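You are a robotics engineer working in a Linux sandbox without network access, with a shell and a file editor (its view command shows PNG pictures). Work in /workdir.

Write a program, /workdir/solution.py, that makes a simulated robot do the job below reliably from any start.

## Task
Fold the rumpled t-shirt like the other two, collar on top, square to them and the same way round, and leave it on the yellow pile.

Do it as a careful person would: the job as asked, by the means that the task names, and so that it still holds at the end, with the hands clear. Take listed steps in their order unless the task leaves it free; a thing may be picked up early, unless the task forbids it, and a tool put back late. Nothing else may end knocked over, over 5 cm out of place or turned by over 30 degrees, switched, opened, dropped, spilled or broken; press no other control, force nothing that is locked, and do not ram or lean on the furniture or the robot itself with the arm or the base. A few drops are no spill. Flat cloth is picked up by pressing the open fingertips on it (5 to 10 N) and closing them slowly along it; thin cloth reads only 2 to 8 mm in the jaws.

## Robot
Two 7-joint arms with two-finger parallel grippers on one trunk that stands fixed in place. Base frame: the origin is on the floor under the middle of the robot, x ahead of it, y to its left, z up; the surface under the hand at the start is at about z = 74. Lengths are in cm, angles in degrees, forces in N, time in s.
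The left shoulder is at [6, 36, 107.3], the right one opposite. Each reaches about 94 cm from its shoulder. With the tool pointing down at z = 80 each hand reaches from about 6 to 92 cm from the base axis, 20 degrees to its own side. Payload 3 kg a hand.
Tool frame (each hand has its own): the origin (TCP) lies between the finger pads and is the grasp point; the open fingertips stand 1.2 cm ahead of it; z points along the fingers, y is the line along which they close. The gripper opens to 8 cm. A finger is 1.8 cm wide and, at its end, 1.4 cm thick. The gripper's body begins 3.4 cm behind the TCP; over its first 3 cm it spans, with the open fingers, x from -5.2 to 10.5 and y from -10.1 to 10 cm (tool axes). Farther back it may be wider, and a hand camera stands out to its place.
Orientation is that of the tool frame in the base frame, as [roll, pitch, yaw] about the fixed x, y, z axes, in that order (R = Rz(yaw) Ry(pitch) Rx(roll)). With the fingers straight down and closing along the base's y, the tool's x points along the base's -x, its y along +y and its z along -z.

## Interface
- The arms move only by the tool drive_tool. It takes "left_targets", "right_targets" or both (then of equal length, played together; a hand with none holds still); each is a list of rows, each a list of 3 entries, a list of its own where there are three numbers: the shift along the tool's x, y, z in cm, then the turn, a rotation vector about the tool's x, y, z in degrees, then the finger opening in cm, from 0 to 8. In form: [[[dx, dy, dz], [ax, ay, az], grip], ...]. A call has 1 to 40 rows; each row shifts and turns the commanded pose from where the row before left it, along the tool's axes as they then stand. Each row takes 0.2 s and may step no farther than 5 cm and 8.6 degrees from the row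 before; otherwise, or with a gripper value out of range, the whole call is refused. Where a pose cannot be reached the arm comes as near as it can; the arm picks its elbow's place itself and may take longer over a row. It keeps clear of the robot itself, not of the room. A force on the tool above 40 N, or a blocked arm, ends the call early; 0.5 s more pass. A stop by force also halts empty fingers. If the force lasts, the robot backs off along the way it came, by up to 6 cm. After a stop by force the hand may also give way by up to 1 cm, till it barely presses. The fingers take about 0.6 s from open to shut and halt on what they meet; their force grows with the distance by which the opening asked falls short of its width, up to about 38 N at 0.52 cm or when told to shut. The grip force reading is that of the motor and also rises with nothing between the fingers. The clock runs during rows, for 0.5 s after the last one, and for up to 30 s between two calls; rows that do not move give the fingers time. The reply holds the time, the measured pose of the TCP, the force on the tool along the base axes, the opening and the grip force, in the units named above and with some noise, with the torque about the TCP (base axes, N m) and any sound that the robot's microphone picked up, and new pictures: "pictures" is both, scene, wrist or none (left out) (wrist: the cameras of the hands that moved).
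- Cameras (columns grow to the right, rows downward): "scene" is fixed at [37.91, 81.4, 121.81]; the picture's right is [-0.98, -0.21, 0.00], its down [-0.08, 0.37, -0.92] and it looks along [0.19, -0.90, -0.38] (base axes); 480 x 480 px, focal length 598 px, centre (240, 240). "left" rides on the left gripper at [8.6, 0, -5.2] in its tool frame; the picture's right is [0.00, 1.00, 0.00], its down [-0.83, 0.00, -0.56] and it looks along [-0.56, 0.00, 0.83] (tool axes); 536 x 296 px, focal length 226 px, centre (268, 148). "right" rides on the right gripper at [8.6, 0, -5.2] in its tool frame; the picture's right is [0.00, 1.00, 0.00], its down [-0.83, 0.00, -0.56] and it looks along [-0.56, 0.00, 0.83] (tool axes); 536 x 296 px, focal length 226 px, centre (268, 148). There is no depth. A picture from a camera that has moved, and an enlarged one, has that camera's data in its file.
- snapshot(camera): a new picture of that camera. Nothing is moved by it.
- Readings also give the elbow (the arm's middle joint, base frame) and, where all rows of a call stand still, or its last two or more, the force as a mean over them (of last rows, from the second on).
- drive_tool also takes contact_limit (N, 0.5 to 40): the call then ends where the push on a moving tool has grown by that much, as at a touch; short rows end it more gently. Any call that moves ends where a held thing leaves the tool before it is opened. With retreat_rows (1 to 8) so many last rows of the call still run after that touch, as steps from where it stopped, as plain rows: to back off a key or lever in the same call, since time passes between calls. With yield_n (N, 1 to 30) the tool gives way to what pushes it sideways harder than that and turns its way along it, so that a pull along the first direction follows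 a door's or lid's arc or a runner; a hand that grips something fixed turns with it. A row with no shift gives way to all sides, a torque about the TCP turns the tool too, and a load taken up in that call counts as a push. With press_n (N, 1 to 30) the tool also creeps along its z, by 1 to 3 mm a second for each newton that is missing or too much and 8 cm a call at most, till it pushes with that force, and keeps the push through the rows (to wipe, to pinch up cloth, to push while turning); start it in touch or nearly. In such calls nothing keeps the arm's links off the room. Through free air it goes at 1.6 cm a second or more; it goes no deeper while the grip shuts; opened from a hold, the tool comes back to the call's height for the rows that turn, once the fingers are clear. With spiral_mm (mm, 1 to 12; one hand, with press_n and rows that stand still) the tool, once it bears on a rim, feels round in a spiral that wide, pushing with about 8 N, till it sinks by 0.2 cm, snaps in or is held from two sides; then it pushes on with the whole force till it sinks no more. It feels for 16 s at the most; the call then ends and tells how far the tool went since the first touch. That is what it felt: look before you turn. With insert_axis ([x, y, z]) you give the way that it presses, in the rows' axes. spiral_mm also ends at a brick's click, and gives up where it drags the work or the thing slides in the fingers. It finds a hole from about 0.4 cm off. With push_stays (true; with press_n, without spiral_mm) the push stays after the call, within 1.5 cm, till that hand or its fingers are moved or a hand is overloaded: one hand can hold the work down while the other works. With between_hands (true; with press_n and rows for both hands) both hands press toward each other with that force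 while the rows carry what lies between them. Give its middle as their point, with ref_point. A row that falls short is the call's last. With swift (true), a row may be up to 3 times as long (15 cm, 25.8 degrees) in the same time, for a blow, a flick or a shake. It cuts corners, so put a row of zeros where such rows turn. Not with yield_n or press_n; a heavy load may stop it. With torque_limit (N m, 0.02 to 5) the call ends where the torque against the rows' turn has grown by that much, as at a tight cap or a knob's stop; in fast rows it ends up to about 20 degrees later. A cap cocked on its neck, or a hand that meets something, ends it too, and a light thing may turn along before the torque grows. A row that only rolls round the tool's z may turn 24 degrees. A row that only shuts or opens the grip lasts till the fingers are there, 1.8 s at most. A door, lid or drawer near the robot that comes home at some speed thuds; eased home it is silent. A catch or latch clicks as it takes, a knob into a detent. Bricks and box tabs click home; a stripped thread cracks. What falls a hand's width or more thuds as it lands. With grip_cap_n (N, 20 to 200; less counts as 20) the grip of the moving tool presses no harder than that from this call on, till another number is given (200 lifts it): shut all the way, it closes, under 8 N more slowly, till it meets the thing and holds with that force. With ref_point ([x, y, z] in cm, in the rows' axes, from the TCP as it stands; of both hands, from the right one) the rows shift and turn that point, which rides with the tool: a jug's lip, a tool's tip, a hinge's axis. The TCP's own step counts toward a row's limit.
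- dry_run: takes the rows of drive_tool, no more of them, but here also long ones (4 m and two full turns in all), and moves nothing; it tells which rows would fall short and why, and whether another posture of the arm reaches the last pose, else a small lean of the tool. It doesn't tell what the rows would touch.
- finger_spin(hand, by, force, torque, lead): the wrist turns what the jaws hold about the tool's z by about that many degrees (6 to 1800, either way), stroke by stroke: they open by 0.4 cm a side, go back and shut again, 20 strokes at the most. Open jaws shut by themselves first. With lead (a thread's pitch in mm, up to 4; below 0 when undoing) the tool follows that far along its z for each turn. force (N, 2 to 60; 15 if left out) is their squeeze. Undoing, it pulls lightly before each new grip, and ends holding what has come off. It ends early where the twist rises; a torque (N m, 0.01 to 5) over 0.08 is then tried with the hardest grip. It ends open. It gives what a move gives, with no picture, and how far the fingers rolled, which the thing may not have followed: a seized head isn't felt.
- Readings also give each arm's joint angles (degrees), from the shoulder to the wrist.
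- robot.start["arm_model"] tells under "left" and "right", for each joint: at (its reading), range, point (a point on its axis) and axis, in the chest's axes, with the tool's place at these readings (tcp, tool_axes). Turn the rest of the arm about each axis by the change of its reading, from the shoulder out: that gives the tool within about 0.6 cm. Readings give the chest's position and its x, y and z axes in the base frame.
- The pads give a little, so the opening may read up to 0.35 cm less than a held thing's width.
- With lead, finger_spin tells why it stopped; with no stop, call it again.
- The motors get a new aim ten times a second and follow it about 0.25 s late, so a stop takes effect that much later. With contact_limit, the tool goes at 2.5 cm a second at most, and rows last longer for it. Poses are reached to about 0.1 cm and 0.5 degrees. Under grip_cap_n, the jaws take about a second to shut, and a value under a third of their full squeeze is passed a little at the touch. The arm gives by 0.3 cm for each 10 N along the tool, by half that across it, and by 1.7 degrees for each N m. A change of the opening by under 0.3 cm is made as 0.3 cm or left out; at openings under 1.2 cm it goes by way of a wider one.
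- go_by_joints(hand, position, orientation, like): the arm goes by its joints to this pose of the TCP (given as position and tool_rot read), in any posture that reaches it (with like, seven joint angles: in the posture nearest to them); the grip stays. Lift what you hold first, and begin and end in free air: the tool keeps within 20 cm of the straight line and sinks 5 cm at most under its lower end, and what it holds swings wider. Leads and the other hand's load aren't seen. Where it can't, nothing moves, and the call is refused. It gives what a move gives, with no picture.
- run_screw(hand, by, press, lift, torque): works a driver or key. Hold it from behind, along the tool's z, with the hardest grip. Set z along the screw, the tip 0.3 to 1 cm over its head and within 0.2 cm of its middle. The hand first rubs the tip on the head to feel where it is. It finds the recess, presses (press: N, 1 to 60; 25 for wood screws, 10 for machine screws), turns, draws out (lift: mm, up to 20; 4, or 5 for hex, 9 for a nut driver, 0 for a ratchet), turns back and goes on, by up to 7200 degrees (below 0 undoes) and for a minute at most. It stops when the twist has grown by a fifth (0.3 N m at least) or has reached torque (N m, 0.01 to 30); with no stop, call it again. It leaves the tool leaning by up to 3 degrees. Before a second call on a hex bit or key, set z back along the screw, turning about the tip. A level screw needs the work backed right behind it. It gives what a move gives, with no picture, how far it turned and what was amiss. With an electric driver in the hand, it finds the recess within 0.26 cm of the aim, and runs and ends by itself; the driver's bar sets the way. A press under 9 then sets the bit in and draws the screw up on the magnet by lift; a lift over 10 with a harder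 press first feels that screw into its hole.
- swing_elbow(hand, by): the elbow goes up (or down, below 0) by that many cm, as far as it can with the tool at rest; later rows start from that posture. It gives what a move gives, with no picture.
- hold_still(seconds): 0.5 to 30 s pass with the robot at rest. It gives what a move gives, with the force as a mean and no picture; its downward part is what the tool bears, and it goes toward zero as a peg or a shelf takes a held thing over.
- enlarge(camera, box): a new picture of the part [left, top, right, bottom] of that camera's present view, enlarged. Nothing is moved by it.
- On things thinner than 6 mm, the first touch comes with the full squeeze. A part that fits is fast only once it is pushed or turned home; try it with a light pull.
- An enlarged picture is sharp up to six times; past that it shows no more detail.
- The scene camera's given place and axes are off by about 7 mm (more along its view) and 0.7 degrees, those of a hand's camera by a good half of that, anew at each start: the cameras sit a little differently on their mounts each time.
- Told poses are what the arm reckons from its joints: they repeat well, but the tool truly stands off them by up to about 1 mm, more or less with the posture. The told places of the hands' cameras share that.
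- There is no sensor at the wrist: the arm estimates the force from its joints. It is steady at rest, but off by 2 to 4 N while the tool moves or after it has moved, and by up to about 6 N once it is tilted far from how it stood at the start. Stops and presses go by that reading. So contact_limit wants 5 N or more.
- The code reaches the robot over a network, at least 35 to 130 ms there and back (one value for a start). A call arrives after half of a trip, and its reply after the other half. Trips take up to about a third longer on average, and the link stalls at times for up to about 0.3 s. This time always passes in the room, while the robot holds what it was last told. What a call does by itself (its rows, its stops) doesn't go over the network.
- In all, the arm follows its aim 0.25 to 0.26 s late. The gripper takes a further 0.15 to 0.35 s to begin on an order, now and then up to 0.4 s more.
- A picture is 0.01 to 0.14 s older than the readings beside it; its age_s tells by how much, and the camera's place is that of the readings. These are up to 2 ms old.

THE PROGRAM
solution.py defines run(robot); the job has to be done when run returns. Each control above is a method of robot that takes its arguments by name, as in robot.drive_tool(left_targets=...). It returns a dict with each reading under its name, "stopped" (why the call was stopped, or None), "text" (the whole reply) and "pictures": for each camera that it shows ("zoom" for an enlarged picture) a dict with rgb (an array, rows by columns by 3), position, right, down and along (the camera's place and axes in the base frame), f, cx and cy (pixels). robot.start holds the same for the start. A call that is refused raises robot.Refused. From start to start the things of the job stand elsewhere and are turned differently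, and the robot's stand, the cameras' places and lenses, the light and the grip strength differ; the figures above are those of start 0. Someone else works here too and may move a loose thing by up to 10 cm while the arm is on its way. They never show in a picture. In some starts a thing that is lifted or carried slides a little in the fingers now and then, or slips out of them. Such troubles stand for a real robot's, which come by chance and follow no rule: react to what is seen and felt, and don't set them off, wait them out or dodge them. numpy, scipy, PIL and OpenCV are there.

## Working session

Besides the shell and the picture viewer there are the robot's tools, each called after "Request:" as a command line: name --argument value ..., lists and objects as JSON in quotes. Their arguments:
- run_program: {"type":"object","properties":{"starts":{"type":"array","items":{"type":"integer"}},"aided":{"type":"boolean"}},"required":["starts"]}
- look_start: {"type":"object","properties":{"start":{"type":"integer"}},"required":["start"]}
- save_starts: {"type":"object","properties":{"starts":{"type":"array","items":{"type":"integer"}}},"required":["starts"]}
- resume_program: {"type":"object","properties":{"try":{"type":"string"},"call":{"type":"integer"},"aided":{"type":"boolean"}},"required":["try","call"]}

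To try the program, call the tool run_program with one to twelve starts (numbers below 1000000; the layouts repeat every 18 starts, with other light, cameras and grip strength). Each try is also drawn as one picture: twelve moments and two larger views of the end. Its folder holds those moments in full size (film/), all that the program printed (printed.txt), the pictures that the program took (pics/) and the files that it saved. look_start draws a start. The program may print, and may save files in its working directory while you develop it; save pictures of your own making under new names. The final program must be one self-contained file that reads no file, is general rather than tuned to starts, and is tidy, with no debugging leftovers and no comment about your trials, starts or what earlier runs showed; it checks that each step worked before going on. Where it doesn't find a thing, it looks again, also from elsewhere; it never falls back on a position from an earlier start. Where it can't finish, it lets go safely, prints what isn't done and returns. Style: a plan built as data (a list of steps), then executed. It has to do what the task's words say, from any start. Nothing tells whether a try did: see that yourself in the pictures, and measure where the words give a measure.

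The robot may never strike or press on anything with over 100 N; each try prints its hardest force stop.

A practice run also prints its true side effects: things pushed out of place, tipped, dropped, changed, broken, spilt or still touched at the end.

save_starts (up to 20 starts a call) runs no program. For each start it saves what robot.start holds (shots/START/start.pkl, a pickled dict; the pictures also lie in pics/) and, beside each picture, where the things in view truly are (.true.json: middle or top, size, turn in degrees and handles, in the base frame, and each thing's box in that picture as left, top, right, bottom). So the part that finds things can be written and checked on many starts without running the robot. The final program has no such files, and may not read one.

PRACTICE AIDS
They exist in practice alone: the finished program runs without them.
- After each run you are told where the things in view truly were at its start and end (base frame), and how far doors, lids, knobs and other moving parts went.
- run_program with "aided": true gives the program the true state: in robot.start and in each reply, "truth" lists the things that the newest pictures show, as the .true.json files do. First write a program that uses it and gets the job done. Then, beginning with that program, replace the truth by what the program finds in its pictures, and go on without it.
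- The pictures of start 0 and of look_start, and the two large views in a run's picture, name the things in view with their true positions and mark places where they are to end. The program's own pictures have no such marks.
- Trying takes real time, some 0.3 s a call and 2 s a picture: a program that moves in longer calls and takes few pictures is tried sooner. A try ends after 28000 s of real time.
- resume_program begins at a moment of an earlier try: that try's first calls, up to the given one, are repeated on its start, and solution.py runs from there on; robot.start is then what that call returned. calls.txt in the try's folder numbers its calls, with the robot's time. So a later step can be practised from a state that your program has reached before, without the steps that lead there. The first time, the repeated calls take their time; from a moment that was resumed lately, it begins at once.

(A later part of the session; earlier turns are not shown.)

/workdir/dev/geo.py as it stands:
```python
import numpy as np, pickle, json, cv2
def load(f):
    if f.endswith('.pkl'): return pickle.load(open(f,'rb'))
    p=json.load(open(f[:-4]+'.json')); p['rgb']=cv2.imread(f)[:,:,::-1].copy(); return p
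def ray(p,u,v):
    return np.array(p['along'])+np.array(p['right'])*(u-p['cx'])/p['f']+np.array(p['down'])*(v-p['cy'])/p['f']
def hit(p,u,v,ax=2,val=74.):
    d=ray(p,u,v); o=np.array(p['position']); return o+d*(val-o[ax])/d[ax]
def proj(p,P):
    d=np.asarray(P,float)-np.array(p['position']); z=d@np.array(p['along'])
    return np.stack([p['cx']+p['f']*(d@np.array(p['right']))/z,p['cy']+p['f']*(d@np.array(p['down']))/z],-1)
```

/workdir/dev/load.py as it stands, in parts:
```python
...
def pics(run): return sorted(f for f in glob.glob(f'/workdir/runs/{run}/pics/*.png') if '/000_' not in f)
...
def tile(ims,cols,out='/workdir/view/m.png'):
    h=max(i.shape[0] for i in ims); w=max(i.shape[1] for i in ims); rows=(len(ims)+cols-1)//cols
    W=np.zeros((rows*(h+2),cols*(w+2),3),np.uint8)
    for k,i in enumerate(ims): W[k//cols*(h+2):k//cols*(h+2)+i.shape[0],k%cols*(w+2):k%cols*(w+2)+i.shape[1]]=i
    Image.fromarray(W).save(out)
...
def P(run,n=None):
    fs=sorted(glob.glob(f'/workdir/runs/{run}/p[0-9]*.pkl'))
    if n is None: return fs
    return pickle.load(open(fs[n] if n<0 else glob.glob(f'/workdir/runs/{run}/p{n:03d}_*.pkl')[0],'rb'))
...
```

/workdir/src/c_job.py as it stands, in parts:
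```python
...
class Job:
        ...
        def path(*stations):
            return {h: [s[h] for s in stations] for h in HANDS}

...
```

```bash
cd /workdir; cat src/b_wshape.py src/c_job.py
```

```text
# ---------------------------------------------------------------- the shape of a t-shirt

# Half of the flat outline: (distance from the hem, distance from the middle line).
HEM, ARMPIT, CUFF_LOW, CUFF_HIGH, SHOULDER, NECK, NAPE = HALF = np.array(
    [[0, 16.1], [28.2, 15.0], [23.6, 20.0], [31.2, 25.4], [38.8, 14.6], [42.3, 5.3], [41.2, 0]])
MIDDLE = vec(22, 0)
MIRROR = vec(1, -1)
PATTERN = np.vstack([HALF, HALF[-2::-1] * MIRROR])
PATTERN_GRID = Grid((-20, -45), (65, 45), 0.25)
PATTERN_DEPTH = PATTERN_GRID.depth(PATTERN_GRID.fill(PATTERN))


def densely(polygon, step=1.0):
    """Points along a closed polygon."""
    ends = np.roll(polygon, -1, 0)
    return np.vstack([np.linspace(a, b, int(np.ceil(norm(b - a) / step)), endpoint=False) for a, b in zip(polygon, ends)])


class Frame:
    """Plane coordinates: along a direction, and to the left of it."""

    def __init__(self, origin, angle):
        self.origin, self.angle = vec(origin), angle
        self.axes = np.array([heading(angle), heading(angle + 90)])

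    def world(self, points):
        return self.origin + np.asarray(points, float) @ self.axes

    def local(self, points):
        return (np.asarray(points, float) - self.origin) @ self.axes.T


class Shape:
    """The pattern as it lies on the table: placed in a frame, the part to the right of a crease folded over."""

    def __init__(self, values):
        self.frame = Frame(values[:2], values[2])
        angle, offset = values[3:] if len(values) > 3 else (0, -80)
        self.crease = Frame(MIDDLE + heading(angle + 90) * offset, angle)

    def world(self, points):
        local = self.crease.local(points)
        return self.frame.world(self.crease.world(np.stack([local[..., 0], np.abs(local[..., 1])], -1)))

    def pattern(self, points, flap):
        """The points of one part of the pattern that lie at these points of the table."""
        return self.crease.world(self.crease.local(self.frame.local(points)) * MIRROR ** flap)

    def way(self, direction, flap):
        """Where a direction in one part of the pattern points on the table."""
        return (direction @ self.crease.axes.T * MIRROR ** flap) @ self.crease.axes @ self.frame.axes

    def flap(self, point):
        """0 for a point of the pattern that lies in the larger part, 1 for one that is folded over."""
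        return int(self.crease.local(point)[1] < 0)

    def layers(self, points):
        """How deep points of the table lie within each of the two parts."""
        local = self.crease.local(self.frame.local(points))
        return np.array([np.minimum(PATTERN_GRID.sample(PATTERN_DEPTH, self.crease.world(local * flip)), local[..., 1])
                         for flip in (1, MIRROR)])


def flat_guesses(grid, mask):
    """The places where the flat pattern overlaps best with a mask."""
    cells = Grid(grid.xy[mask].mean(0) - 48, grid.xy[mask].mean(0) + 48, 1.5)
    seen = np.float32(grid.sample(np.pad(mask[1:-1, 1:-1], 1).astype(float), cells.xy)) - 0.3
    patch = Grid((-36, -36), (36.1, 36.1), cells.cell)
    found = []
    for angle in range(0, 360, 6):
        turned = Frame((0, 0), angle)
        shape = np.float32(patch.fill(turned.world(PATTERN - MIDDLE)))
        _, score, _, (column, row) = cv2.minMaxLoc(cv2.matchTemplate(seen, shape, cv2.TM_CCORR))
        found.append((score / shape.sum(), vec(cells.xy[row, column] + 36 - turned.world(MIDDLE), angle)))
    return best_apart(found, 2, 3)


def folded_guesses(grid, mask, edge):
    """The creases along a straight side of a mask whose folded shapes overlap best with it."""
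    cells = Grid((-60, 0), (60, 55), 1.5)
    inner = PATTERN_GRID.xy[::4, ::4][PATTERN_DEPTH[::4, ::4] > 0]
    middle = edge.local(grid.xy[mask])[:, 0].mean()
    seen = grid.sample(np.pad(mask[1:-1, 1:-1], 1).astype(float), edge.world(cells.xy + vec(middle, 0) + 0.75)) > 0.5
    found = []
    for angle in range(0, 360, 4):
        turned = Frame(MIDDLE, angle).local(inner)
        for offset in np.arange(*np.percentile(turned[:, 1], [4, 52]), 1.5):
            shape = np.zeros(cells.shape, bool)
            shape[tuple(cells.index(np.c_[turned[:, 0], np.abs(turned[:, 1] - offset)]).astype(int).T)] = True
            shift = int(round(np.nonzero(shape)[0].mean() - np.nonzero(seen)[0].mean()))
            shape = np.roll(shape, -shift, 0)
            crease = Frame(MIDDLE + heading(angle + 90) * offset, angle)
            origin = edge.world(crease.local((0, 0)) + vec(middle - shift * cells.cell, 0))
            found.append(((shape & seen).sum() / (shape | seen).sum(), vec(origin, edge.angle - angle, angle, offset)))
    return best_apart(found, 3, 4)


def best_apart(found, index, count):
    """The best of some scored guesses whose angles differ."""
    chosen = []
    for _, guess in sorted(found, key=lambda f: -f[0]):
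        if len(chosen) < count and all(abs(wrap(guess[index] - other[index])) > 15 for other in chosen):
            chosen.append(guess)
    return chosen


def straight_sides(outline):
    """Frames along the longest straight sides of an outline, with the inside to their left."""
    hull = cv2.approxPolyDP(cv2.convexHull(np.float32(outline)), 1.2, True)[:, 0]
    sides = []
    for a, b in sorted(zip(hull, np.roll(hull, -1, 0)), key=lambda side: -norm(side[1] - side[0]))[:3]:
        if norm(b - a) > 24:
            inward = Frame(a, bearing(b - a)).local(outline)[:, 1].mean() > 0
            sides.append(Frame(a, bearing(b - a)) if inward else Frame(b, bearing(a - b)))
    return sides


def fit_shape(grid, mask):
    """The flat or once folded pattern that fits a mask best; its match is the share of the outline it explains."""
    outline, depth, rim = grid.outline(mask)[::4], grid.depth(mask), densely(PATTERN)

    def misfit(values):
        shape = Shape(values)
        return np.r_[shape.layers(outline).max(0), np.minimum(grid.sample(depth, shape.world(rim)), 0)]

    guesses = flat_guesses(grid, mask) + [g for side in straight_sides(outline) for g in folded_guesses(grid, mask, side)]
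    fits = [optimize.least_squares(misfit, guess, loss="cauchy", f_scale=0.6, max_nfev=25, x_scale=[1, 1, 2, 2, 1][:len(guess)])
            for guess in guesses]
    best = min(fits, key=lambda fit: fit.cost + len(fit.x))
    shape = Shape(best.x)
    shape.match = float(np.mean(np.abs(best.fun[:len(outline)]) < 1.0))
    return shape

# ---------------------------------------------------------------- the job

BITE = 2.0   # a pinch gathers this much cloth from each side
FOLD = 9.3   # from the shirt's middle line to a side fold


class Job:
    def __init__(self, robot):
        self.arms = Arms(robot)

    # ---- looking

    def table_view(self, view, height=TABLE + 0.4, cell=0.2, around=None, radius=16):
        """A picture as a map of the table: grid, colours, cloth, and what is in view."""
        low, high = vec(self.near - 3, self.right + 1), vec(self.near + 68, self.left + 3)
        if around is not None:
            low, high = np.maximum(low, around - radius), np.minimum(high, around + radius)
        grid = Grid(low, high, cell)
        rgb, seen = view.rectify(grid, height)
        top = (grid.xy[..., 0] > self.near + 0.5) & (grid.xy[..., 1] < self.left - 0.5)
        return grid, rgb, cloth_mask(rgb, seen & top), seen

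    def shirt_in(self, view, **where):
        """Like table_view, with the cloth cut down to the shirt that is being folded."""
        grid, rgb, cloth, seen = self.table_view(view, **where)
        pile = corners(self.pile[0], self.pile[1] + 2.5, self.pile[2])
        shade = [view.origin[:2] + (pile - view.origin[:2]) * (view.origin[2] - TABLE) / (view.origin[2] - z)
                 for z in (TABLE, TABLE + 4.4)]
        hidden = grid.fill(cv2.convexHull(np.float32(np.vstack(shade)))[:, 0])
        blobs = grid.blobs(cloth & ~hidden)
        if not blobs:
            raise Setback("the shirt is not in view")
        return grid, rgb, blobs[0], seen & ~hidden

    def survey(self):
        arms = self.arms
        arms.travel(**{h: (vec(42, 25 * SIDE[h], TABLE + 50), tool(0, -18), OPEN) for h in HANDS})
        views = [arms.look(h) for h in HANDS]
        self.near, self.right, self.left = table_edges(views)
        maps = [self.table_view(v, TABLE + 3, 0.3) for v in views]
        grid = maps[0][0]
        nearer = grid.xy[..., 1] > 0
        use_left = maps[0][3] & (nearer | ~maps[1][3])
        blobs = grid.blobs(np.where(use_left, maps[0][2], maps[1][2]), 80)
        if len(blobs) < 2:
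            raise Setback("the pile and the shirt were not both seen")
        boxes = [rectangle(grid.xy[b]) for b in blobs[:2]]
        fills = [b.sum() * grid.cell ** 2 / np.prod(box[1]) for b, box in zip(blobs, boxes)]
        self.pile = boxes[int(np.argmax(fills))]
        self.heap = grid.xy[blobs[int(np.argmin(fills))]].mean(0)
        edge = corners(*self.pile)[:, 1]
        self.free = (edge.max(), self.left) if self.heap[1] > self.pile[0][1] else (self.right, edge.min())
        log("survey", self.near, self.right, self.left, self.pile, fills, self.heap, self.free)

    def spot(self, margin):
        """The y nearest to the robot's middle that has this much free table on both sides."""
        low, high = self.free[0] + margin, self.free[1] - margin
        return float(np.clip(0, low, high)) if low < high else (low + high) / 2

    def aside(self, hand):
        """A way point out of the other hand's way."""
        return vec(42, self.spot(20) + 38 * SIDE[hand], TABLE + 32), tool(), OPEN

    # ---- holding

    def grip_pose(self, hand, point, yaw, height, lean=(0, 0)):
        """The pose that has the ends of the fingers at that height over a point; the hand leans so many degrees."""
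        rotation = Rotation.from_rotvec(vec(across(lean), 0), degrees=True) * tool(yaw)
        rotation = reaching(hand, vec(point, TABLE + max(height, 6) + FINGERTIP), rotation)
        return vec(point, TABLE + height) - rotation.apply([0, 0, FINGERTIP]), rotation

    def pinch_edges(self, grips, bite, opening=4.0, height=2.5):
        """Pinches up that much cloth at {hand: (point of an edge, way into the cloth, yaw)}; returns where they are held."""
        arms = self.arms
        inset = bite - opening / 2
        arms.travel(**{h: [(*self.grip_pose(h, p + inset * way, yaw, height + 6), opening),
                           self.grip_pose(h, p + inset * way, yaw, height)] for h, (p, way, yaw) in grips.items()})
        edges = {h: self.edge_near(arms.look(h), p, way) for h, (p, way, _) in grips.items()}
        log("PEEK #%d" % _N[0], "edge shift", [edges[h] - grips[h][0] for h in grips])
        arms.go(**{h: self.grip_pose(h, edges[h] + inset * way, yaw, height - 1.0) for h, (_, way, yaw) in grips.items()})
        self.close_on_cloth(grips, opening, height - 1.0)
        return {h: edges[h] + bite * way for h, (_, way, _) in grips.items()}

    def edge_near(self, view, point, way):
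        """Where the cloth begins on the line through a point, in a close view."""
        steps, offsets = np.meshgrid(np.arange(-3.5, 3.55, 0.1), np.arange(-0.7, 0.75, 0.1))
        places = point + steps[..., None] * way + offsets[..., None] * across(way)
        pixels = np.float32(view.project(np.dstack([places, np.full(steps.shape, TABLE + 0.4)])))
        score = np.median(yellowness(cv2.remap(view.rgb, pixels[..., 0], pixels[..., 1], cv2.INTER_LINEAR)), 0)
        if score[-15:].mean() - score[:10].mean() < 0.25:
            raise Setback("the edge of the shirt is not where it was")
        return point + way * steps[0, np.argmax(score > (score[-15:].mean() + score[:10].mean()) / 2)]

    def pinch(self, grips, opening=4.0, height=1.5):
        """Pinches the cloth at {hand: (point, yaw)}."""
        self.arms.travel(**{h: [(*self.grip_pose(h, *g, height + 5), opening), self.grip_pose(h, *g, height)]
                            for h, g in grips.items()})
        self.close_on_cloth(grips, opening, height)

    def close_on_cloth(self, grips, opening, height):
        """Presses the open fingers on the cloth below them and shuts them slowly."""
        arms = self.arms
        for hand in grips:
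            below = arms.position(hand) - vec(0, 0, height + 1.0)
            if not arms.move(speed=2.5, options={"contact_limit": 5}, **{hand: (below,)}):
                raise Setback("the fingers met nothing")
        note(self, "touch")
        paths = {}
        for hand in grips:
            clear = arms.position(hand)[2] + arms.rotation(hand).apply([0, 0, FINGERTIP])[2] - TABLE
            press = arms.position(hand) - vec(0, 0, min(PAR["press"], clear - 0.14))
            sway = arms.rotation(hand).apply([0.06, 0, 0])
            widths = np.r_[opening, np.linspace(opening, 1.2, 5)[1:], 0, 0, 0]
            paths[hand] = [(press + sway * (-1) ** i, None, w) for i, w in enumerate(widths)]
            paths[hand].append((press + vec(0, 0, 1.5),))
        arms.go(**paths)
        self.check_hold(*grips)
        loose = [h for h in grips if arms.state[h + "_finger_force"] < 15]
        if loose:
            arms.go(**{h: [(None, None, arms.width(h) + 0.01), (None, None, 0.0)] for h in loose})
            self.check_hold(*grips)

    def check_hold(self, *hands):
        note(self, "hold")
        for hand in hands:
            if not self.arms.holds(hand):
                raise Setback(f"the {hand} hand does not hold the shirt")

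    def let_go(self, *hands, opening=4.0, sweep=(0, 0)):
        """Opens the fingers, wipes the pleat that they held over to one side and lifts them."""
        arms = self.arms
        arms.go(**{h: (None, None, opening) for h in hands})
        arms.go(**{h: [(arms.position(h) + vec(sweep, 0),), (arms.position(h) + vec(sweep, 4.5),),
                       (arms.position(h) + vec(sweep, 9),)] for h in hands})

    # ---- spreading the shirt

    def pick_heap(self):
        arms = self.arms
        hand = "left" if self.heap[1] > -12 else "right"
        above = vec(min(self.heap[0] - 8, self.near + 32), self.heap[1], TABLE + 26)
        arms.travel(**{hand: (above, tool(), OPEN), OTHER[hand]: self.aside(OTHER[hand])})
        grid, _, shirt, _ = self.shirt_in(arms.look(hand), height=TABLE + 2.5)
        inner = grid.xy[grid.depth(shirt) > min(3.5, grid.depth(shirt).max() - 0.3)]
        point = inner[np.argmin(np.linalg.norm(inner - shoulder(hand)[:2], axis=1))]
        self.pinch({hand: (point, bearing(point - shoulder(hand)[:2]))}, height=4.0)
        self.holder = hand

    def take_lowest_point(self):
        """Hangs the shirt from one hand, lays its lowest part out and pinches the end of that with the other."""
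        arms, holder = self.arms, self.holder
        picker, side = OTHER[holder], SIDE[holder]
        spot = vec(max(self.near + 13, 46), self.spot(17))
        here = arms.position(holder)
        top = vec(min(spot[0], 50), spot[1] + 6 * side, TABLE + 53)
        facing = tool(-90 * side)
        watch = (vec(spot[0] - 4, spot[1] - 38 * side, TABLE + 24), tool(80 * side, 28), OPEN)
        rise = vec(here[:2] * 0.6 + top[:2] * 0.4, TABLE + 24)
        arms.go(speed=40.0, spin=90.0, **{
            holder: [(rise,), (top, reaching(holder, top, facing))],
            picker: [(watch[0], None, OPEN), watch]})
        arms.call("hold_still", seconds=0.5)
        self.check_hold(holder)
        self.length = self.hanging_length(arms.look(picker), arms.position(holder))
        log("length", self.length)
        touch = vec(spot, TABLE + self.length + 0.5)
        end = touch + vec(0, 29 * side, -min(24, self.length - 5))
        over = (vec(spot[0], spot[1] - 8 * side, TABLE + 20), tool(90 * side), OPEN)
        arms.go(spin=60.0, **{holder: [(touch, reaching(holder, touch, facing)), (end, facing)], picker: [(None,), over]})
        self.check_hold(holder)
        grid, _, shirt, _ = self.shirt_in(arms.look(picker), around=spot + vec(0, 6 * side), radius=22)
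        tip, inward = tip_of(grid, shirt, vec(0, -side))
        log("tip", tip, inward)
        yaw = 90 * side + np.clip(wrap(bearing(inward) - 90 * side), -35, 35)
        self.pinch({picker: (tip + 2.7 * inward, yaw)})

    def hanging_length(self, view, grip):
        """How far the cloth hangs below a grip, seen from the side."""
        sideways = vec(across(unit(grip[:2] - view.origin[:2])), 0)
        drops, shifts = np.meshgrid(np.arange(5, grip[2] - TABLE + 3, 0.25), np.arange(-14, 14, 0.25), indexing="ij")
        pixels = np.float32(view.project(grip + shifts[..., None] * sideways - drops[..., None] * vec(0, 0, 1)))
        rgb = cv2.remap(view.rgb, pixels[..., 0], pixels[..., 1], cv2.INTER_LINEAR)
        seen = rgb.sum(2) > 0
        labels, count = ndimage.label(cloth_mask(rgb, seen))
        if not count:
            raise Setback("the shirt does not hang from the hand")
        largest = labels == 1 + np.argmax(np.bincount(labels.ravel())[1:])
        return float(drops[largest].max())

    def change_hands(self):
        arms, old = self.arms, self.holder
        arms.go(**{old: (None, None, OPEN)})
        arms.travel(**{old: (arms.position(old) + vec(0, 8 * SIDE[old], 10),)})
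        self.holder = OTHER[old]

    def lay_out(self, span, drop, way=1):
        """Holds the shirt taut between the hands and draws it on to the table, away from the robot or toward it."""
        arms = self.arms
        middle = self.spot(span / 2 + 2)
        first, last = (self.near + 2, self.near + drop + 6)[::way]

        def both(x, height, gap=span):
            places = {h: vec(x, middle + SIDE[h] * gap / 2, TABLE + height) for h in HANDS}
            return {h: (p, reaching(h, p, tool(-90 * SIDE[h]))) for h, p in places.items()}

        def path(*stations):
            return {h: [s[h] for s in stations] for h in HANDS}

        x = np.mean([arms.position(h)[0] for h in HANDS])
        arms.go(spin=60.0, **path(both(x, drop - 4, span - 8), both(max(first, 40), drop + 5)))
        self.check_hold(*HANDS)
        arms.go(**path(both(max(first, 36), drop - 2), both(last - 6 * way, 5), both(last, 2.5)))
        self.check_hold(*HANDS)
        self.middle = vec(last - 14 * way, middle)
        self.let_go(*HANDS)

    def overview(self, middle, height=0.6):
        """Looks at the shirt from above with the hand on whose side it lies."""
        arms = self.arms
        hand = "left" if middle[1] > -5 else "right"
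        place = vec(min(middle[0] - 8, self.near + 18), middle[1], TABLE + 47)
        rotation = reaching(hand, place, tool(0, -16))
        apart = {h: (vec(arms.position(h)[0], arms.position(h)[1] + 12 * SIDE[h], TABLE + 22), None, OPEN) for h in HANDS}
        for h in HANDS:
            if stretch(h, apart[h][0], arms.rotation(h)) > ARM_LENGTH - 3:
                apart[h][0][0] -= 6
        arms.travel(**{hand: [apart[hand], (place, rotation, OPEN)], OTHER[hand]: [apart[OTHER[hand]], self.aside(OTHER[hand])]})
        return self.shirt_in(arms.look(hand), height=TABLE + height)


    # ---- laying the shirt flat

    def choose_holds(self, grid, mask, shape, face_up):
        """Two points of the pattern to hang the shirt from, and the pattern's direction that then points up."""
        depth = grid.depth(mask)
        inner = grid.xy[depth > 1.1]
        hem = vec(1.8, HEM[1] - PAR["hem_inset"])
        pairs = [(hem * (1, s), vec(sleeve) * (1, s), vec(0, s)) for sleeve in PAR["sleeves"] for s in (1, -1)]
        pairs += [(vec(2.2, 14), vec(2.2, -14), vec(-1, 0)), (vec(37.7, 11), vec(37.7, -11), vec(1, 0)),
                  (vec(39, 7.5), vec(39, -7.5), vec(1, 0))]
        for first, second, up in pairs:
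            flap = shape.flap(max(first, second, key=lambda p: abs(shape.crease.local(p)[1])))
            points, places = [], []
            for point in (first, second):
                wanted = shape.world(point)
                place = wanted if grid.sample(depth, wanted[None])[0] > 1.1 else inner[np.argmin(np.linalg.norm(inner - wanted, axis=1))]
                fingers = shape.world(np.array([point - 2.5 * up, point, point + 2.5 * up]))
                on_crease = abs(shape.crease.local(point)[1]) < 3 and point[0] < 5
                free = shape.flap(point) == flap and shape.layers(fingers)[1 - flap].max() < -0.7
                if norm(place - wanted) < 2.5 and (free or on_crease):
                    points.append(shape.pattern(place, flap))
                    places.append(place)
            if len(points) < 2:
                continue
            options = []
            for left, right in ((0, 1), (1, 0)):
                sense = np.sign((points[left] - points[right]) @ across(up))
                turn = wrap(bearing(shape.way(across(up) * sense, flap)) - 90)
                flips = sense != (1, -1)[flap]
                grips = {h: (places[i], turn - 90 * SIDE[h]) for h, i in zip(HANDS, (left, right))}
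                reach = max(norm(p - shoulder(h)[:2]) for h, (p, _) in grips.items())
                if abs(turn) < 110 and reach < 86:
                    wrong = face_up is not None and flips != (face_up != bool(flap))
                    options.append((100 * wrong + abs(turn), grips, dict(zip(HANDS, (points[left], points[right]))), up))
            if options:
                return min(options, key=lambda option: option[0])[1:]
        return None

    def lay_flat(self, grips, holds, up):
        """Hangs the shirt from two points and draws it on to the table; a side that it hung by is folded in."""
        arms = self.arms
        self.pinch(grips)
        sideways = across(up) * np.sign((holds["left"] - holds["right"]) @ across(up))
        extent, tail = PATTERN @ sideways, (PATTERN @ up).min()
        by_side = abs(up[1]) > 0.5
        first = max(self.near + (-1 if by_side else 2), 32)
        origin = vec(first - tail, self.spot(np.ptp(extent) / 2 + 3) - (extent.min() + extent.max()) / 2)
        drop = {h: holds[h] @ up - BITE - tail for h in HANDS}
        flat = {h: vec(first + drop[h], origin[1] + holds[h] @ sideways) for h in HANDS}

        def station(hand, x, height):
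            return self.grip_pose(hand, vec(x, flat[hand][1]), -90 * SIDE[hand], height)

        arms.go(speed=35.0, spin=70.0, **{h: [
            self.grip_pose(h, grips[h][0] * 0.8 + vec(first - 7, flat[h][1]) * 0.2, grips[h][1], 22),
            station(h, first - 7, drop[h] + 5)] for h in HANDS})
        self.check_hold(*HANDS)
        arms.call("snapshot", camera="scene")
        arms.go(**{h: [station(h, first - 5, drop[h] - 1), station(h, flat[h][0] - 8, 5),
                       station(h, flat[h][0] - 0.7, 2.5)] for h in HANDS})
        self.check_hold(*HANDS)
        if by_side and PAR["integrated"]:
            self.fold_over({h: (flat[h], -90 * SIDE[h]) for h in HANDS}, Frame(origin + vec(FOLD, 0), 180))
        else:
            self.let_go(*HANDS, sweep=(2.5, 0))
        self.middle = origin + vec(MIDDLE @ up, MIDDLE @ sideways)

    # ---- folding

    def fold_over(self, grips, line, height=2.0):
        """Carries what the fingers hold at {hand: (point, yaw)} in an arc over a line, along the line's own x."""
        paths = {}
        for hand, (point, yaw) in grips.items():
            behind, beside = line.local(point)
            paths[hand] = []
            for angle in range(30, 181, 25):
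                cos, sin = heading(angle)
                place = line.world((behind * cos - PAR["loss"] * angle / 180, beside))
                lean = line.axes[0] * PAR["lean"] * max(0, -cos)
                paths[hand].append(self.grip_pose(hand, place, yaw, height - 0.85 * behind * sin, lean))
        self.arms.go(speed=16.0, **paths)
        self.check_hold(*grips)
        self.let_go(*grips, sweep=line.axes[0] * PAR["sweep"])

    def is_face_up(self, grid, rgb, shape):
        """Whether the print shows on the part of the body that nothing is folded over."""
        layers = shape.layers(grid.xy)
        bare = (layers[0] > 2) & (layers[1] < -1)
        score = yellowness(rgb)
        area = (bare & (score < np.median(score[bare]) * 0.6)).sum() * grid.cell ** 2
        log("print", area, "of", bare.sum() * grid.cell ** 2)
        return bool(area > 0.6)

    def fold_near_side(self, shape):
        side = -np.sign(shape.crease.local((20, -20))[1] - shape.crease.local((20, 20))[1])
        points = [vec(1.8, HEM[1] - PAR["hem_inset"]) * (1, side), vec(30.3, 22) * (1, side)]
        places = sorted(shape.world(np.array(points)), key=lambda p: -p[1])
        crease = Frame(shape.frame.world(shape.crease.world((0, 0))), shape.frame.angle + shape.crease.angle)
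        line = Frame(crease.world((0, 2 * FOLD)), crease.angle - 90)
        grips = {h: (p, wrap(line.angle) - 90 * SIDE[h]) for h, p in zip(HANDS, places)}
        self.pinch(grips)
        self.fold_over({h: (p + line.axes[0] * BITE, yaw) for h, (p, yaw) in grips.items()}, line, 2.5)
        self.collar = shape.way(vec(1, 0), 0)
        self.middle = line.world((FOLD, line.local(shape.world(MIDDLE))[1]))

    def measure(self, height):
        """The folded shirt's frame (x toward the collar end), length and width."""
        grid, _, mask, _ = self.overview(self.middle, height)
        middle, sides, direction = rectangle(grid.xy[mask])
        if abs(direction @ self.collar) < 0.7:
            sides, direction = sides[::-1], across(direction)
        self.middle, self.collar = middle, direction * np.sign(direction @ self.collar)
        log("measured", middle, sides, bearing(self.collar), "fill", mask.sum() * grid.cell ** 2 / np.prod(sides))
        return Frame(middle, bearing(self.collar)), sides[1], sides[0]

    def fold_in_half(self):
        frame, length, width = self.measure(1.2)
        end = PAR["half_end"]
        hand = "left" if frame.origin[1] > 0 else "right"
        point = frame.world((end * (length / 2 - (3.3 if end > 0 else 2.2)), 0))
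        yaw = wrist_yaw(hand, point, frame.angle + 90, 180, 0)
        self.arms.travel(**{OTHER[hand]: self.aside(OTHER[hand])})
        self.pinch({hand: (point, yaw)}, height=2.5)
        line = Frame(frame.origin, frame.angle + (180 if end > 0 else 0))
        self.fold_over({hand: (point + line.axes[0] * BITE, yaw)}, line, 3.0)
        self.middle = line.world((length / 4, 0))
        self.collar = line.axes[0]

    def carry_to_pile(self):
        arms = self.arms
        frame, length, width = self.measure(2.0)
        end, flip = PAR["carry_end"], PAR["half_end"] < 0
        target = Frame(self.pile[0], bearing(self.pile[2] * np.sign(self.pile[2][0])))
        inset = PAR["carry_inset"]
        point = frame.world((end * (length / 2 - inset), 0))
        turn = wrap(target.angle - frame.angle + 180 * flip)
        yaw = min((frame.angle + k * 90 for k in range(-5, 6, 2)), key=lambda y: max(abs(y - 70), abs(y + turn - 45)))
        arms.travel(left=self.aside("left"))
        self.pinch({"right": (point, yaw)}, height=4.0, opening=PAR["carry_open"])
        drop = length - inset - PAR["carry_open"] / 2

        def station(along, height):
            return self.grip_pose("right", target.world((end * (along - length / 2), 0)), yaw + turn, 4.2 + height)

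        arms.go(spin=60.0, right=[self.grip_pose("right", point - frame.axes[0] * end * drop * 0.7, yaw, drop + 2),
                                  self.grip_pose("right", point - frame.axes[0] * end * drop * 0.7, yaw, drop + 9),
                                  station(-4, drop + 4)])
        self.check_hold("right")
        arms.call("snapshot", camera="scene")
        arms.go(speed=15.0, right=[station(-3, drop - 1), station(drop - 4, 5), station(drop - 0.5, 2.5)])
        self.check_hold("right")
        self.let_go("right", sweep=target.axes[0] * end * 2.0)
        arms.travel(right=(vec(target.origin - vec(9, 0), TABLE + 32), tool(0, -10), OPEN))
        arms.look("right")
```

```bash
cd /workdir; for f in hooks r f1 f2 e5 e6 e7 e9 load peeks shapes; do echo "#### $f"; cat dev/$f.py; done; cat dev/build.sh
```

```text
#### hooks

import time, pickle, traceback
np.set_printoptions(precision=1, suppress=True)
PAR = {}
_LOG = open("log.txt", "w"); _T0 = time.time(); _N = [0]
def log(*a):
    print(*[("%.2f" % x if isinstance(x, float) else x) for x in a], file=_LOG, flush=True)
def note(job, tag):
    L = job.arms.state
    log("  ", tag, "#%d" % _N[0], "t", L["clock"], *[f"{h[0]} {L[h+'_position']} Fz{L[h+'_force'][2]} w{L[h+'_grip_width']} g{L[h+'_finger_force']}" for h in HANDS])
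_call = Arms.call
def _logged(self, control, **k):
    r = _call(self, control, **k); _N[0] += 1
    ex = [l for l in r["text"].split("\n") if ("reach" in l or "stopped" in l or "left the" in l or "sound" in l) and "as much as was asked" not in l]
    if ex: log("   !!", "#%d" % _N[0], ex)
    tr = None
    for t in r.get("truth") or []:
        if "own_corners" in t and r["pictures"]:
            tr = t; log("   TRUE #%d" % _N[0], t["own_corners"], "neck", t["neck"], "open", t["lies_open"], "top", t["top_z"])
    for c, p in r["pictures"].items():
        pickle.dump({**p, "truth": r.get("truth"), "state": {k: v for k, v in self.state.items() if k.startswith(("left", "right", "clock"))}}, open("p%03d_%s.pkl" % (_N[0], c), "wb"))
    return r
Arms.call = _logged
def extra_look(job):
    for c in ("left", "right", "scene"): job.arms.call("snapshot", camera=c)
def save(job, name="job"):
    pickle.dump({k: v for k, v in job.__dict__.items() if k != "arms"}, open(name + ".pkl", "wb"))
def true_shirt(job):
    for t in job.arms.state.get("truth") or []:
        if "own_corners" in t: return np.array(t["own_corners"])
#### r
def resume(robot, run):
    job = Job(robot); job.__dict__.update(pickle.load(open(f'/workdir/runs/{run}/job.pkl','rb')))
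    return job
def show(job, tag="", middle=None):
    out = job.overview(job.middle if middle is None else middle); log("SHOW #%d" % _N[0], tag); return out
def peek(job, hand, tag=""):
    job.arms.look(hand); log("PEEK #%d" % _N[0], tag)
#### f1
def side_fold(job, grid, mask, frame, side, bite, height):
    a = job.arms
    pts = frame.local(grid.xy[mask]) * (1, side)
    hem_u = np.percentile(pts[(pts[:,1] > 10) & (pts[:,0] < 8), 0], 1)
    sl = pts[pts[:,0] > 24]; tip = sl[np.argmax(sl[:,1])]
    holds = [vec(u, pts[np.abs(pts[:,0] - u) < 0.3, 1].max()) for u in (hem_u + 1.8, tip[0] - 0.3)]
    places = sorted([frame.world(p * (1, side)) for p in holds], key=lambda p: p[0])
    line = Frame(frame.world((0, side * FOLD)), frame.angle - 90 * side)
    far = PAR['far']; ang = (frame.angle + 90) % 180 - 90
    grips = {far: (places[1], line.axes[0], ang - 180 * SIDE[far]), OTHER[far]: (places[0], line.axes[0], ang)}
    log('holds', holds, grips)
    a.travel(**{h: (*job.grip_pose(h, g[0], g[2], 16), 4.0) for h, g in grips.items()})
    held = job.pinch_edges(grips, bite)
    zoom(job, *HANDS)
    job.fold_over({h: (held[h], grips[h][2]) for h in grips}, line, height)
def zoom(job, *hands):
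    for h in hands: job.arms.look(h, [178, 116, 358, 296]); log("PEEK #%d" % _N[0], h)
#### f2
def strip_frame(job, grid, mask, toward):
    middle, sides, d = rectangle(grid.xy[mask])
    if abs(d @ toward) < 0.7: sides, d = sides[::-1], across(d)
    f = Frame(middle, bearing(d * np.sign(d @ toward)))
    log('rect', middle, sides, f.angle, 'fill', mask.sum() * grid.cell ** 2 / np.prod(sides))
    return f, sides[1], sides[0]
def half_fold(job, grid, mask, toward, two=False, inset=2.0):
    a = job.arms
    f, L, W = strip_frame(job, grid, mask, toward)   # x toward the hem
    pts = f.local(grid.xy[mask])
    offs = {'left': 6.2, 'right': -6.2} if two else {'left': 0.0}
    grips = {}
    for h, v in offs.items():
        end = pts[np.abs(pts[:,1] - v) < 1, 0].max()
        grips[h] = (f.world((end - inset, v)), f.angle - 90 * SIDE[h])
    line = Frame(f.world((-L/2 + PAR['top'], 0)), f.angle + 180)
    a.travel(**{h: (*job.grip_pose(h, g[0], g[1], 16), 4.0) for h, g in grips.items()})
    job.pinch(grips, height=2.5)
    for h in grips: peek(job, h)
    job.fold_over({h: (p + line.axes[0] * BITE, yaw) for h, (p, yaw) in grips.items()}, line, 3.5)
    job.middle = line.world((11, 0))
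def carry(job, grid, mask, toward, target, inset=1.5, opening=5.0):
    a = job.arms
    f, L, W = strip_frame(job, grid, mask, toward)   # x toward the crease
    pts = f.local(grid.xy[mask]); end = pts[np.abs(pts[:,1]) < 1, 0].max()
    point = f.world((end - inset, 0)); yaw = f.angle + 90; turn = wrap(target.angle - f.angle)
    a.travel(left=job.aside('left'), right=(*job.grip_pose('right', point, yaw, 16), opening))
    job.pinch({'right': (point, yaw)}, height=4.0, opening=opening)
    peek(job, 'right')
    drop = L - inset - opening / 2
    def st(along, height): return job.grip_pose('right', target.world((L/2 - along, 0)), yaw + turn, 4.2 + height)
    back = point - f.axes[0] * drop * 0.7
    a.go(spin=60.0, right=[job.grip_pose('right', point - f.axes[0]*2, yaw, 10), job.grip_pose('right', back, yaw, drop + 2), job.grip_pose('right', back, yaw, drop + 9), st(-5, drop + 4)])
    job.check_hold('right'); peek(job, 'right'); peek(job, 'scene')
    a.go(speed=15.0, right=[st(-4, drop - 1), st(drop - 4, 5), st(drop - 0.5, 2.5)])
    job.check_hold('right'); peek(job, 'right')
    job.let_go('right', sweep=-target.axes[0] * 2.0, opening=5.0)
    a.travel(right=(vec(target.origin - vec(9, 0), TABLE + 32), tool(0, -10), OPEN))
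    peek(job, 'right'); log('SHOW #%d' % _N[0]); peek(job, 'scene')
#### e5
def run(robot):
    rng = np.random.default_rng(int(robot.start['pictures']['scene']['rgb'].sum()))
    S = [(30.3, 22), (33.5, 18.2), (37, 14)]
    k = int(rng.integers(3))
    PAR.update(press=0.2, hem_inset=float(rng.choice([1.0, 2.0])), sleeves=S[k:] + S[:k][::-1], integrated=True, loss=1.0,
               lean=float(rng.choice([0, 16])), sweep=2.5, half_end=int(rng.choice([-1, 1])), carry_end=int(rng.choice([-1, 1])),
               carry_inset=2.0, carry_open=5.0)
    log(PAR)
    job = Job(robot)
    try:
        job.survey(); save(job)
        job.pick_heap()
        job.take_lowest_point()
        job.change_hands()
        job.take_lowest_point()
        job.lay_out(job.length - 4, 30)
        for i in range(3):
            grid, rgb, mask, seen = job.overview(job.middle); save(job)
            shape = fit_shape(grid, mask)
            up = job.is_face_up(grid, rgb, shape) if i else None
            log("SHAPE #%d" % _N[0], shape.match, "crease", wrap(shape.crease.angle), shape.crease.local((22, 0))[1], "up", up)
            if i and shape.match > 0.8 and abs(np.sin(np.radians(shape.crease.angle))) < 0.2 and abs(shape.crease.local((22, 0))[1] - FOLD) < 3 and (not up or i == 2):
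                break
            choice = job.choose_holds(grid, mask, shape, up) if shape.match > 0.6 else None
            log("choice", choice)
            if choice is None or i == 2: raise Setback("no holds")
            job.lay_flat(*choice)
        job.fold_near_side(shape); save(job)
        job.fold_in_half(); save(job)
        job.carry_to_pile()
        note(job, 'end')
    except Exception as e:
        log(traceback.format_exc()); print(repr(e)); extra_look(job)
    print(int(time.time() - _T0))
#### e6
def run(robot):
    PAR.update(press=0.2)
    job = resume(robot, '007_start0'); a = job.arms
    try:
        grips = {'left': (vec(44.7, 19.0), -90), 'right': (vec(45.2, -10.0), 90)}
        job.pinch(grips)
        for h in HANDS: peek(job, h)
        def both(x, z, span, yc=12): return {h: job.grip_pose(h, vec(x, yc + SIDE[h]*span/2), -90*SIDE[h], z) for h in HANDS}
        def path(*s): return {h: [q[h] for q in s] for h in HANDS}
        a.go(speed=35.0, spin=70.0, **path(both(42, 22, 28, 6), both(27, 45, 27)))
        for span in (27, 29, 30.5, 32):
            a.go(**both(27, 45, span)); a.call('hold_still', seconds=0.5)
            log(span, a.state['left_force'], a.state['right_force'], a.width('left'), a.width('right'), a.position('left')[1]-a.position('right')[1])
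            if a.state['right_force'][1] - a.state['left_force'][1] > 12: break
        for h in HANDS: peek(job, h)
        a.go(**path(both(27, 42, 29.5), both(29, 37, 29.5), both(66, 5, 29.5), both(73, 2.0, 29.5)))
        job.check_hold(*HANDS)
        for h in HANDS: peek(job, h)
        job.let_go(*HANDS, sweep=(2.5, 0))
        job.middle = vec(54, 12); show(job); save(job)
    except Exception as e:
        log(traceback.format_exc()); extra_look(job)
    print(open('log.txt').read()[-2500:])
#### e7
def run(robot):
    PAR.update(press=0.2, loss=1.0, lean=15.0, sweep=3.0, far='left')
    job = resume(robot, '012_start0'); a = job.arms
    try:
        grid, rgb, mask, seen = job.shirt_in(View(robot.start['pictures']['left']), height=TABLE + 0.6)
        shape = fit_shape(grid, mask); frame = shape.frame
        side_fold(job, grid, mask, frame, 1, 2.2, 1.4)
        side_fold(job, grid, mask, frame, -1, 2.9, 1.7)
        show(job); save(job); peek(job, 'scene')
    except Exception as e:
        log(traceback.format_exc()); extra_look(job)
    print(''.join(l for l in open('log.txt') if 'TRUE' not in l)[-2500:])
#### e9
def run(robot):
    PAR.update(press=0.2, loss=1.5, lean=15.0, sweep=2.5, top=23.0)
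    job = resume(robot, '016_start0'); a = job.arms
    try:
        grid, rgb, mask, seen = job.shirt_in(View(robot.start['pictures']['left']), height=TABLE + 1.0)
        half_fold(job, grid, mask, vec(1, 0), two=False)
        grid, rgb, mask, seen = show(job); save(job); peek(job, 'scene')
        carry(job, grid, mask, vec(1, 0), Frame((51.7, -29.5), -31.5))
    except Exception as e:
        log(traceback.format_exc()); extra_look(job)
    print(open('log.txt').read()[-2500:])
#### load
import sys,glob,json,re,os,pickle
sys.path.insert(0,'/workdir/dev')
import geo
from PIL import Image
for _f in sorted(glob.glob('/workdir/src/*.py')): exec(compile(open(_f).read(),_f,'exec'))
np.set_printoptions(precision=1,suppress=True,linewidth=200)
def pics(run): return sorted(f for f in glob.glob(f'/workdir/runs/{run}/pics/*.png') if '/000_' not in f)
def V(f): return View(geo.load(f))
def up(im): return np.ascontiguousarray(np.clip(im,0,255).astype(np.uint8)[::-1,::-1])
def tile(ims,cols,out='/workdir/view/m.png'):
    h=max(i.shape[0] for i in ims); w=max(i.shape[1] for i in ims); rows=(len(ims)+cols-1)//cols
    W=np.zeros((rows*(h+2),cols*(w+2),3),np.uint8)
    for k,i in enumerate(ims): W[k//cols*(h+2):k//cols*(h+2)+i.shape[0],k%cols*(w+2):k%cols*(w+2)+i.shape[1]]=i
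    Image.fromarray(W).save(out)
def label(im,t):
    cv2.putText(im,str(t),(3,14),cv2.FONT_HERSHEY_SIMPLEX,.45,(255,0,0),1,cv2.LINE_AA); return im
def P(run,n=None):
    fs=sorted(glob.glob(f'/workdir/runs/{run}/p[0-9]*.pkl'))
    if n is None: return fs
    return pickle.load(open(fs[n] if n<0 else glob.glob(f'/workdir/runs/{run}/p{n:03d}_*.pkl')[0],'rb'))
def tshirt(p):
    for t in p.get('truth') or []:
        if 'own_corners' in t: return t
def topdown(p,centre=None,r=32,cell=.17,z=74.4,marks=True):
    t=tshirt(p)
    if centre is None: centre=vec(t['centre'][:2])
    g=Grid(centre-r,centre+r,cell); rgb,seen=View(p).rectify(g,z); im=np.clip(rgb,0,255).astype(np.uint8)
    if t and marks:
        for q,c in zip(t['own_corners']+[t['neck']],[(255,0,0),(255,0,0),(0,0,255),(0,0,255),(0,160,0)]):
            i=g.index(vec(q[:2])); cv2.circle(im,(int(i[1]),int(i[0])),3,c,-1)
    return up(im)
def mkjob(run):
    j=Job.__new__(Job); j.__dict__.update(pickle.load(open(f'/workdir/runs/{run}/job.pkl','rb'))); return j
def canvas(p,c,r=32,cell=.17,z=74.4):
    G=Grid(c-r,c+r,cell); return G,np.clip(View(p).rectify(G,z)[0],0,255).astype(np.uint8)
def dots(im,G,pts,col=(0,0,255),r=0):
    for q in G.index(np.array(pts).reshape(-1,2)): cv2.circle(im,(int(round(q[1])),int(round(q[0]))),r,col,-1)
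#### peeks
exec(open('/workdir/dev/load.py').read())
r=sys.argv[1]; ims=[]
for l in open(f'/workdir/runs/{r}/log.txt'):
    m=re.match(r'(SHAPE|SHOW|PEEK) #(\d+) ?(.*)',l)
    if m:
        p=P(r,int(m[2]))
        if m[1]=='PEEK': im=np.ascontiguousarray(p['rgb'][:,68:468]) if p['rgb'].shape[1]>500 else cv2.resize(p['rgb'],(400,400))
        else:
            rad=float(sys.argv[3]) if len(sys.argv)>3 else 28; im=topdown(p,cell=rad/200,r=rad)
        ims.append(label(im,'#%s %s'%(m[2],m[3][:40])))
tile(ims,int(sys.argv[2]) if len(sys.argv)>2 else 4)
#### shapes
exec(open('/workdir/dev/load.py').read())
# every overview (#n of a SHAPE / measured line) of a run, top-down
run=sys.argv[1]; cell=float(sys.argv[2]) if len(sys.argv)>2 else .25; cols=int(sys.argv[3]) if len(sys.argv)>3 else 6
ims=[]
for d in sorted(glob.glob(f'/workdir/runs/{run}_*'),key=lambda d:int(d.split('start')[1])):
    r=os.path.basename(d)
    for l in open(d+'/log.txt'):
        m=re.match(r'(SHAPE|SHOW) #(\d+) ?(\S*)',l)
        if m:
            p=P(r,int(m[2])); ims.append(label(topdown(p,cell=cell,r=30),'s%s #%s %s'%(r.split('start')[1],m[2],m[3])))
tile(ims,cols)
#!/bin/bash
cd /workdir; cat src/*.py dev/hooks.py "$@" > solution.py; python3 -m py_compile solution.py && date
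```

```bash
cd /workdir; cat > dev/t1.py <<'E'
exec(open('/workdir/dev/load.py').read())
for r in ['006_start1','006_start2','006_start3']:
    print(r, [os.path.basename(f) for f in pics(r)])
ims=[]
for r in ['006_start1','006_start2','006_start4','006_start5']:
    f=pics(r)[-1]; ims.append(np.array(Image.open(f).convert('RGB')))
tile(ims,2)
p=P('018_start0',30); print(json.dumps(p['truth'],indent=0)[:2500].replace('\n',' '))
E
python3 dev/t1.py; cat runs/018_start0/log.txt | tail -30
```

```text
006_start1 ['002_left.png', '003_right.png', '005_right.png']
006_start2 ['002_left.png', '003_right.png', '005_right.png']
006_start3 ['002_left.png', '003_right.png', '006_right.png']
[ { "name": "yellow pile", "top": [ 52.2, -29.4, 78.0 ], "size": [ 25.0, 29.0 ], "yaw": -122.0 }, { "name": "yellow t-shirt", "centre": [ 54.4, 13.1, 74.7 ], "corners": [ [ 35.8, 21.8, 74.6 ], [ 35.8, 3.5, 75.1 ], [ 78.5, 4.3, 74.4 ], [ 76.9, 23.2, 74.2 ] ], "top_z": 77.5, "own_corners": [ [ 75.7, 18.0, 75.7 ], [ 76.8, 10.5, 75.2 ], [ 44.4, 16.5, 75.3 ], [ 40.1, 15.5, 75.9 ] ], "lies_open": 0.58, "neck": [ 34.6, 11.0, 74.2 ] }, { "name": "yellow pile", "centre": [ 51.5, -29.6, 77.1 ], "size": [ 18.9, 22.9, 2.1 ], "yaw": -121.0, "tilt": 0, "foot_top_z": [ 76.1, 78.2 ] }, { "name": "folded yellow t-shirt", "centre": [ 52.4, -29.3, 75.0 ], "size": [ 18.9, 22.9, 2.1 ], "yaw": -123.0, "tilt": 0, "foot_top_z": [ 73.8, 76.2 ] } ]
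holds [array([ 0.8, 15.8]), array([30.9, 24.5])] {'left': (array([75.2, -2.8]), array([-0.,  1.]), np.float64(-177.9604738194655)), 'right': (array([ 45.5, -12.6]), array([-0.,  1.]), np.float64(2.0395261805344944))}
   TRUE #3 [[74.7, 28.4, 75.1], [76.7, -1.9, 75.6], [44.6, -11.9, 75.0], [38.8, 26.8, 74.9]] neck [33.5, 11.0, 74.2] open 0.96 top 76.10
   TRUE #4 [[74.7, 28.4, 75.1], [76.7, -1.9, 75.6], [44.6, -11.9, 75.0], [38.8, 26.8, 74.9]] neck [33.5, 11.0, 74.2] open 0.96 top 76.10
PEEK #4 edge shift [array([0., 0.]), array([-0. ,  0.1])]
   touch #7 t 118.10 l [75.21, -2.49, 75.64] Fz1.7 w4.0 g0.0 r [45.46, -12.32, 75.51] Fz2.2 w4.0 g0.1
   hold #8 t 120.70 l [75.27, -2.48, 76.85] Fz1.4 w0.25 g11.3 r [45.43, -12.36, 76.75] Fz-0.4 w0.25 g16.0
   hold #9 t 122.20 l [75.26, -2.5, 76.85] Fz1.4 w0.22 g37.8 r [45.46, -12.35, 76.76] Fz-0.5 w0.25 g15.7
   TRUE #10 [[75.4, 27.1, 75.0], [77.2, -1.8, 76.0], [44.1, -12.4, 76.0], [39.4, 26.0, 74.9]] neck [34.3, 10.1, 74.2] open 0.96 top 76.90
PEEK #10 left
   TRUE #11 [[75.4, 27.1, 75.0], [77.2, -1.8, 76.0], [44.1, -12.4, 76.0], [39.4, 26.0, 74.9]] neck [34.3, 10.1, 74.2] open 0.96 top 76.90
PEEK #11 right
   hold #12 t 126.10 l [74.81, 7.25, 76.64] Fz1.2 w0.22 g37.9 r [44.55, 14.87, 76.43] Fz1.7 w0.25 g15.5
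holds [array([ 1.7, 16.1]), array([35.7, 19.5])] {'left': (array([73.2, 29. ]), array([ 0., -1.]), np.float64(-177.9604738194655)), 'right': (array([39.1, 31.2]), array([ 0., -1.]), np.float64(2.0395261805344944))}
   TRUE #17 [[75.4, 27.1, 75.0], [76.6, 8.9, 75.5], [43.7, 15.5, 75.6], [39.4, 26.0, 74.9]] neck [34.3, 10.1, 74.2] open 0.74 top 76.60
   TRUE #18 [[75.4, 27.1, 75.0], [76.6, 8.9, 75.5], [43.7, 15.5, 75.6], [39.4, 26.0, 74.9]] neck [34.3, 10.1, 74.2] open 0.74 top 76.60
PEEK #18 edge shift [array([ 0.1, -1.7]), array([ 0.1, -2.6])]
   touch #21 t 140.10 l [73.33, 26.38, 75.56] Fz0.9 w4.03 g0.0 r [39.24, 27.7, 75.65] Fz3.0 w4.03 g0.0
   hold #22 t 143.00 l [73.34, 26.4, 76.85] Fz1.0 w0.28 g37.9 r [39.22, 27.67, 76.87] Fz0.4 w0.47 g12.6
   hold #23 t 144.40 l [73.34, 26.39, 76.85] Fz1.0 w0.28 g38.4 r [39.22, 27.67, 76.88] Fz0.2 w0.37 g37.7
   TRUE #24 [[75.8, 27.0, 76.6], [76.8, 10.6, 75.2], [44.1, 16.5, 75.6], [39.2, 27.5, 75.5]] neck [34.6, 11.0, 74.2] open 0.71 top 77.50
PEEK #24 left
   TRUE #25 [[75.8, 27.0, 76.6], [76.8, 10.6, 75.2], [44.1, 16.5, 75.6], [39.2, 27.5, 75.5]] neck [34.6, 11.0, 74.2] open 0.71 top 77.50
PEEK #25 right
   hold #26 t 146.80 l [73.59, 20.75, 76.86] Fz0.7 w0.28 g37.8 r [39.66, 17.11, 76.95] Fz1.2 w0.34 g38.9
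   TRUE #30 [[75.7, 18.0, 75.7], [76.8, 10.5, 75.2], [44.4, 16.5, 75.3], [40.1, 15.5, 75.9]] neck [34.6, 11.0, 74.2] open 0.58 top 77.50
SHOW #30 
   TRUE #31 [[75.7, 18.0, 75.7], [76.8, 10.5, 75.2], [44.4, 16.5, 75.3], [40.1, 15.5, 75.9]] neck [34.6, 11.0, 74.2] open 0.58 top 77.50
PEEK #31 
```

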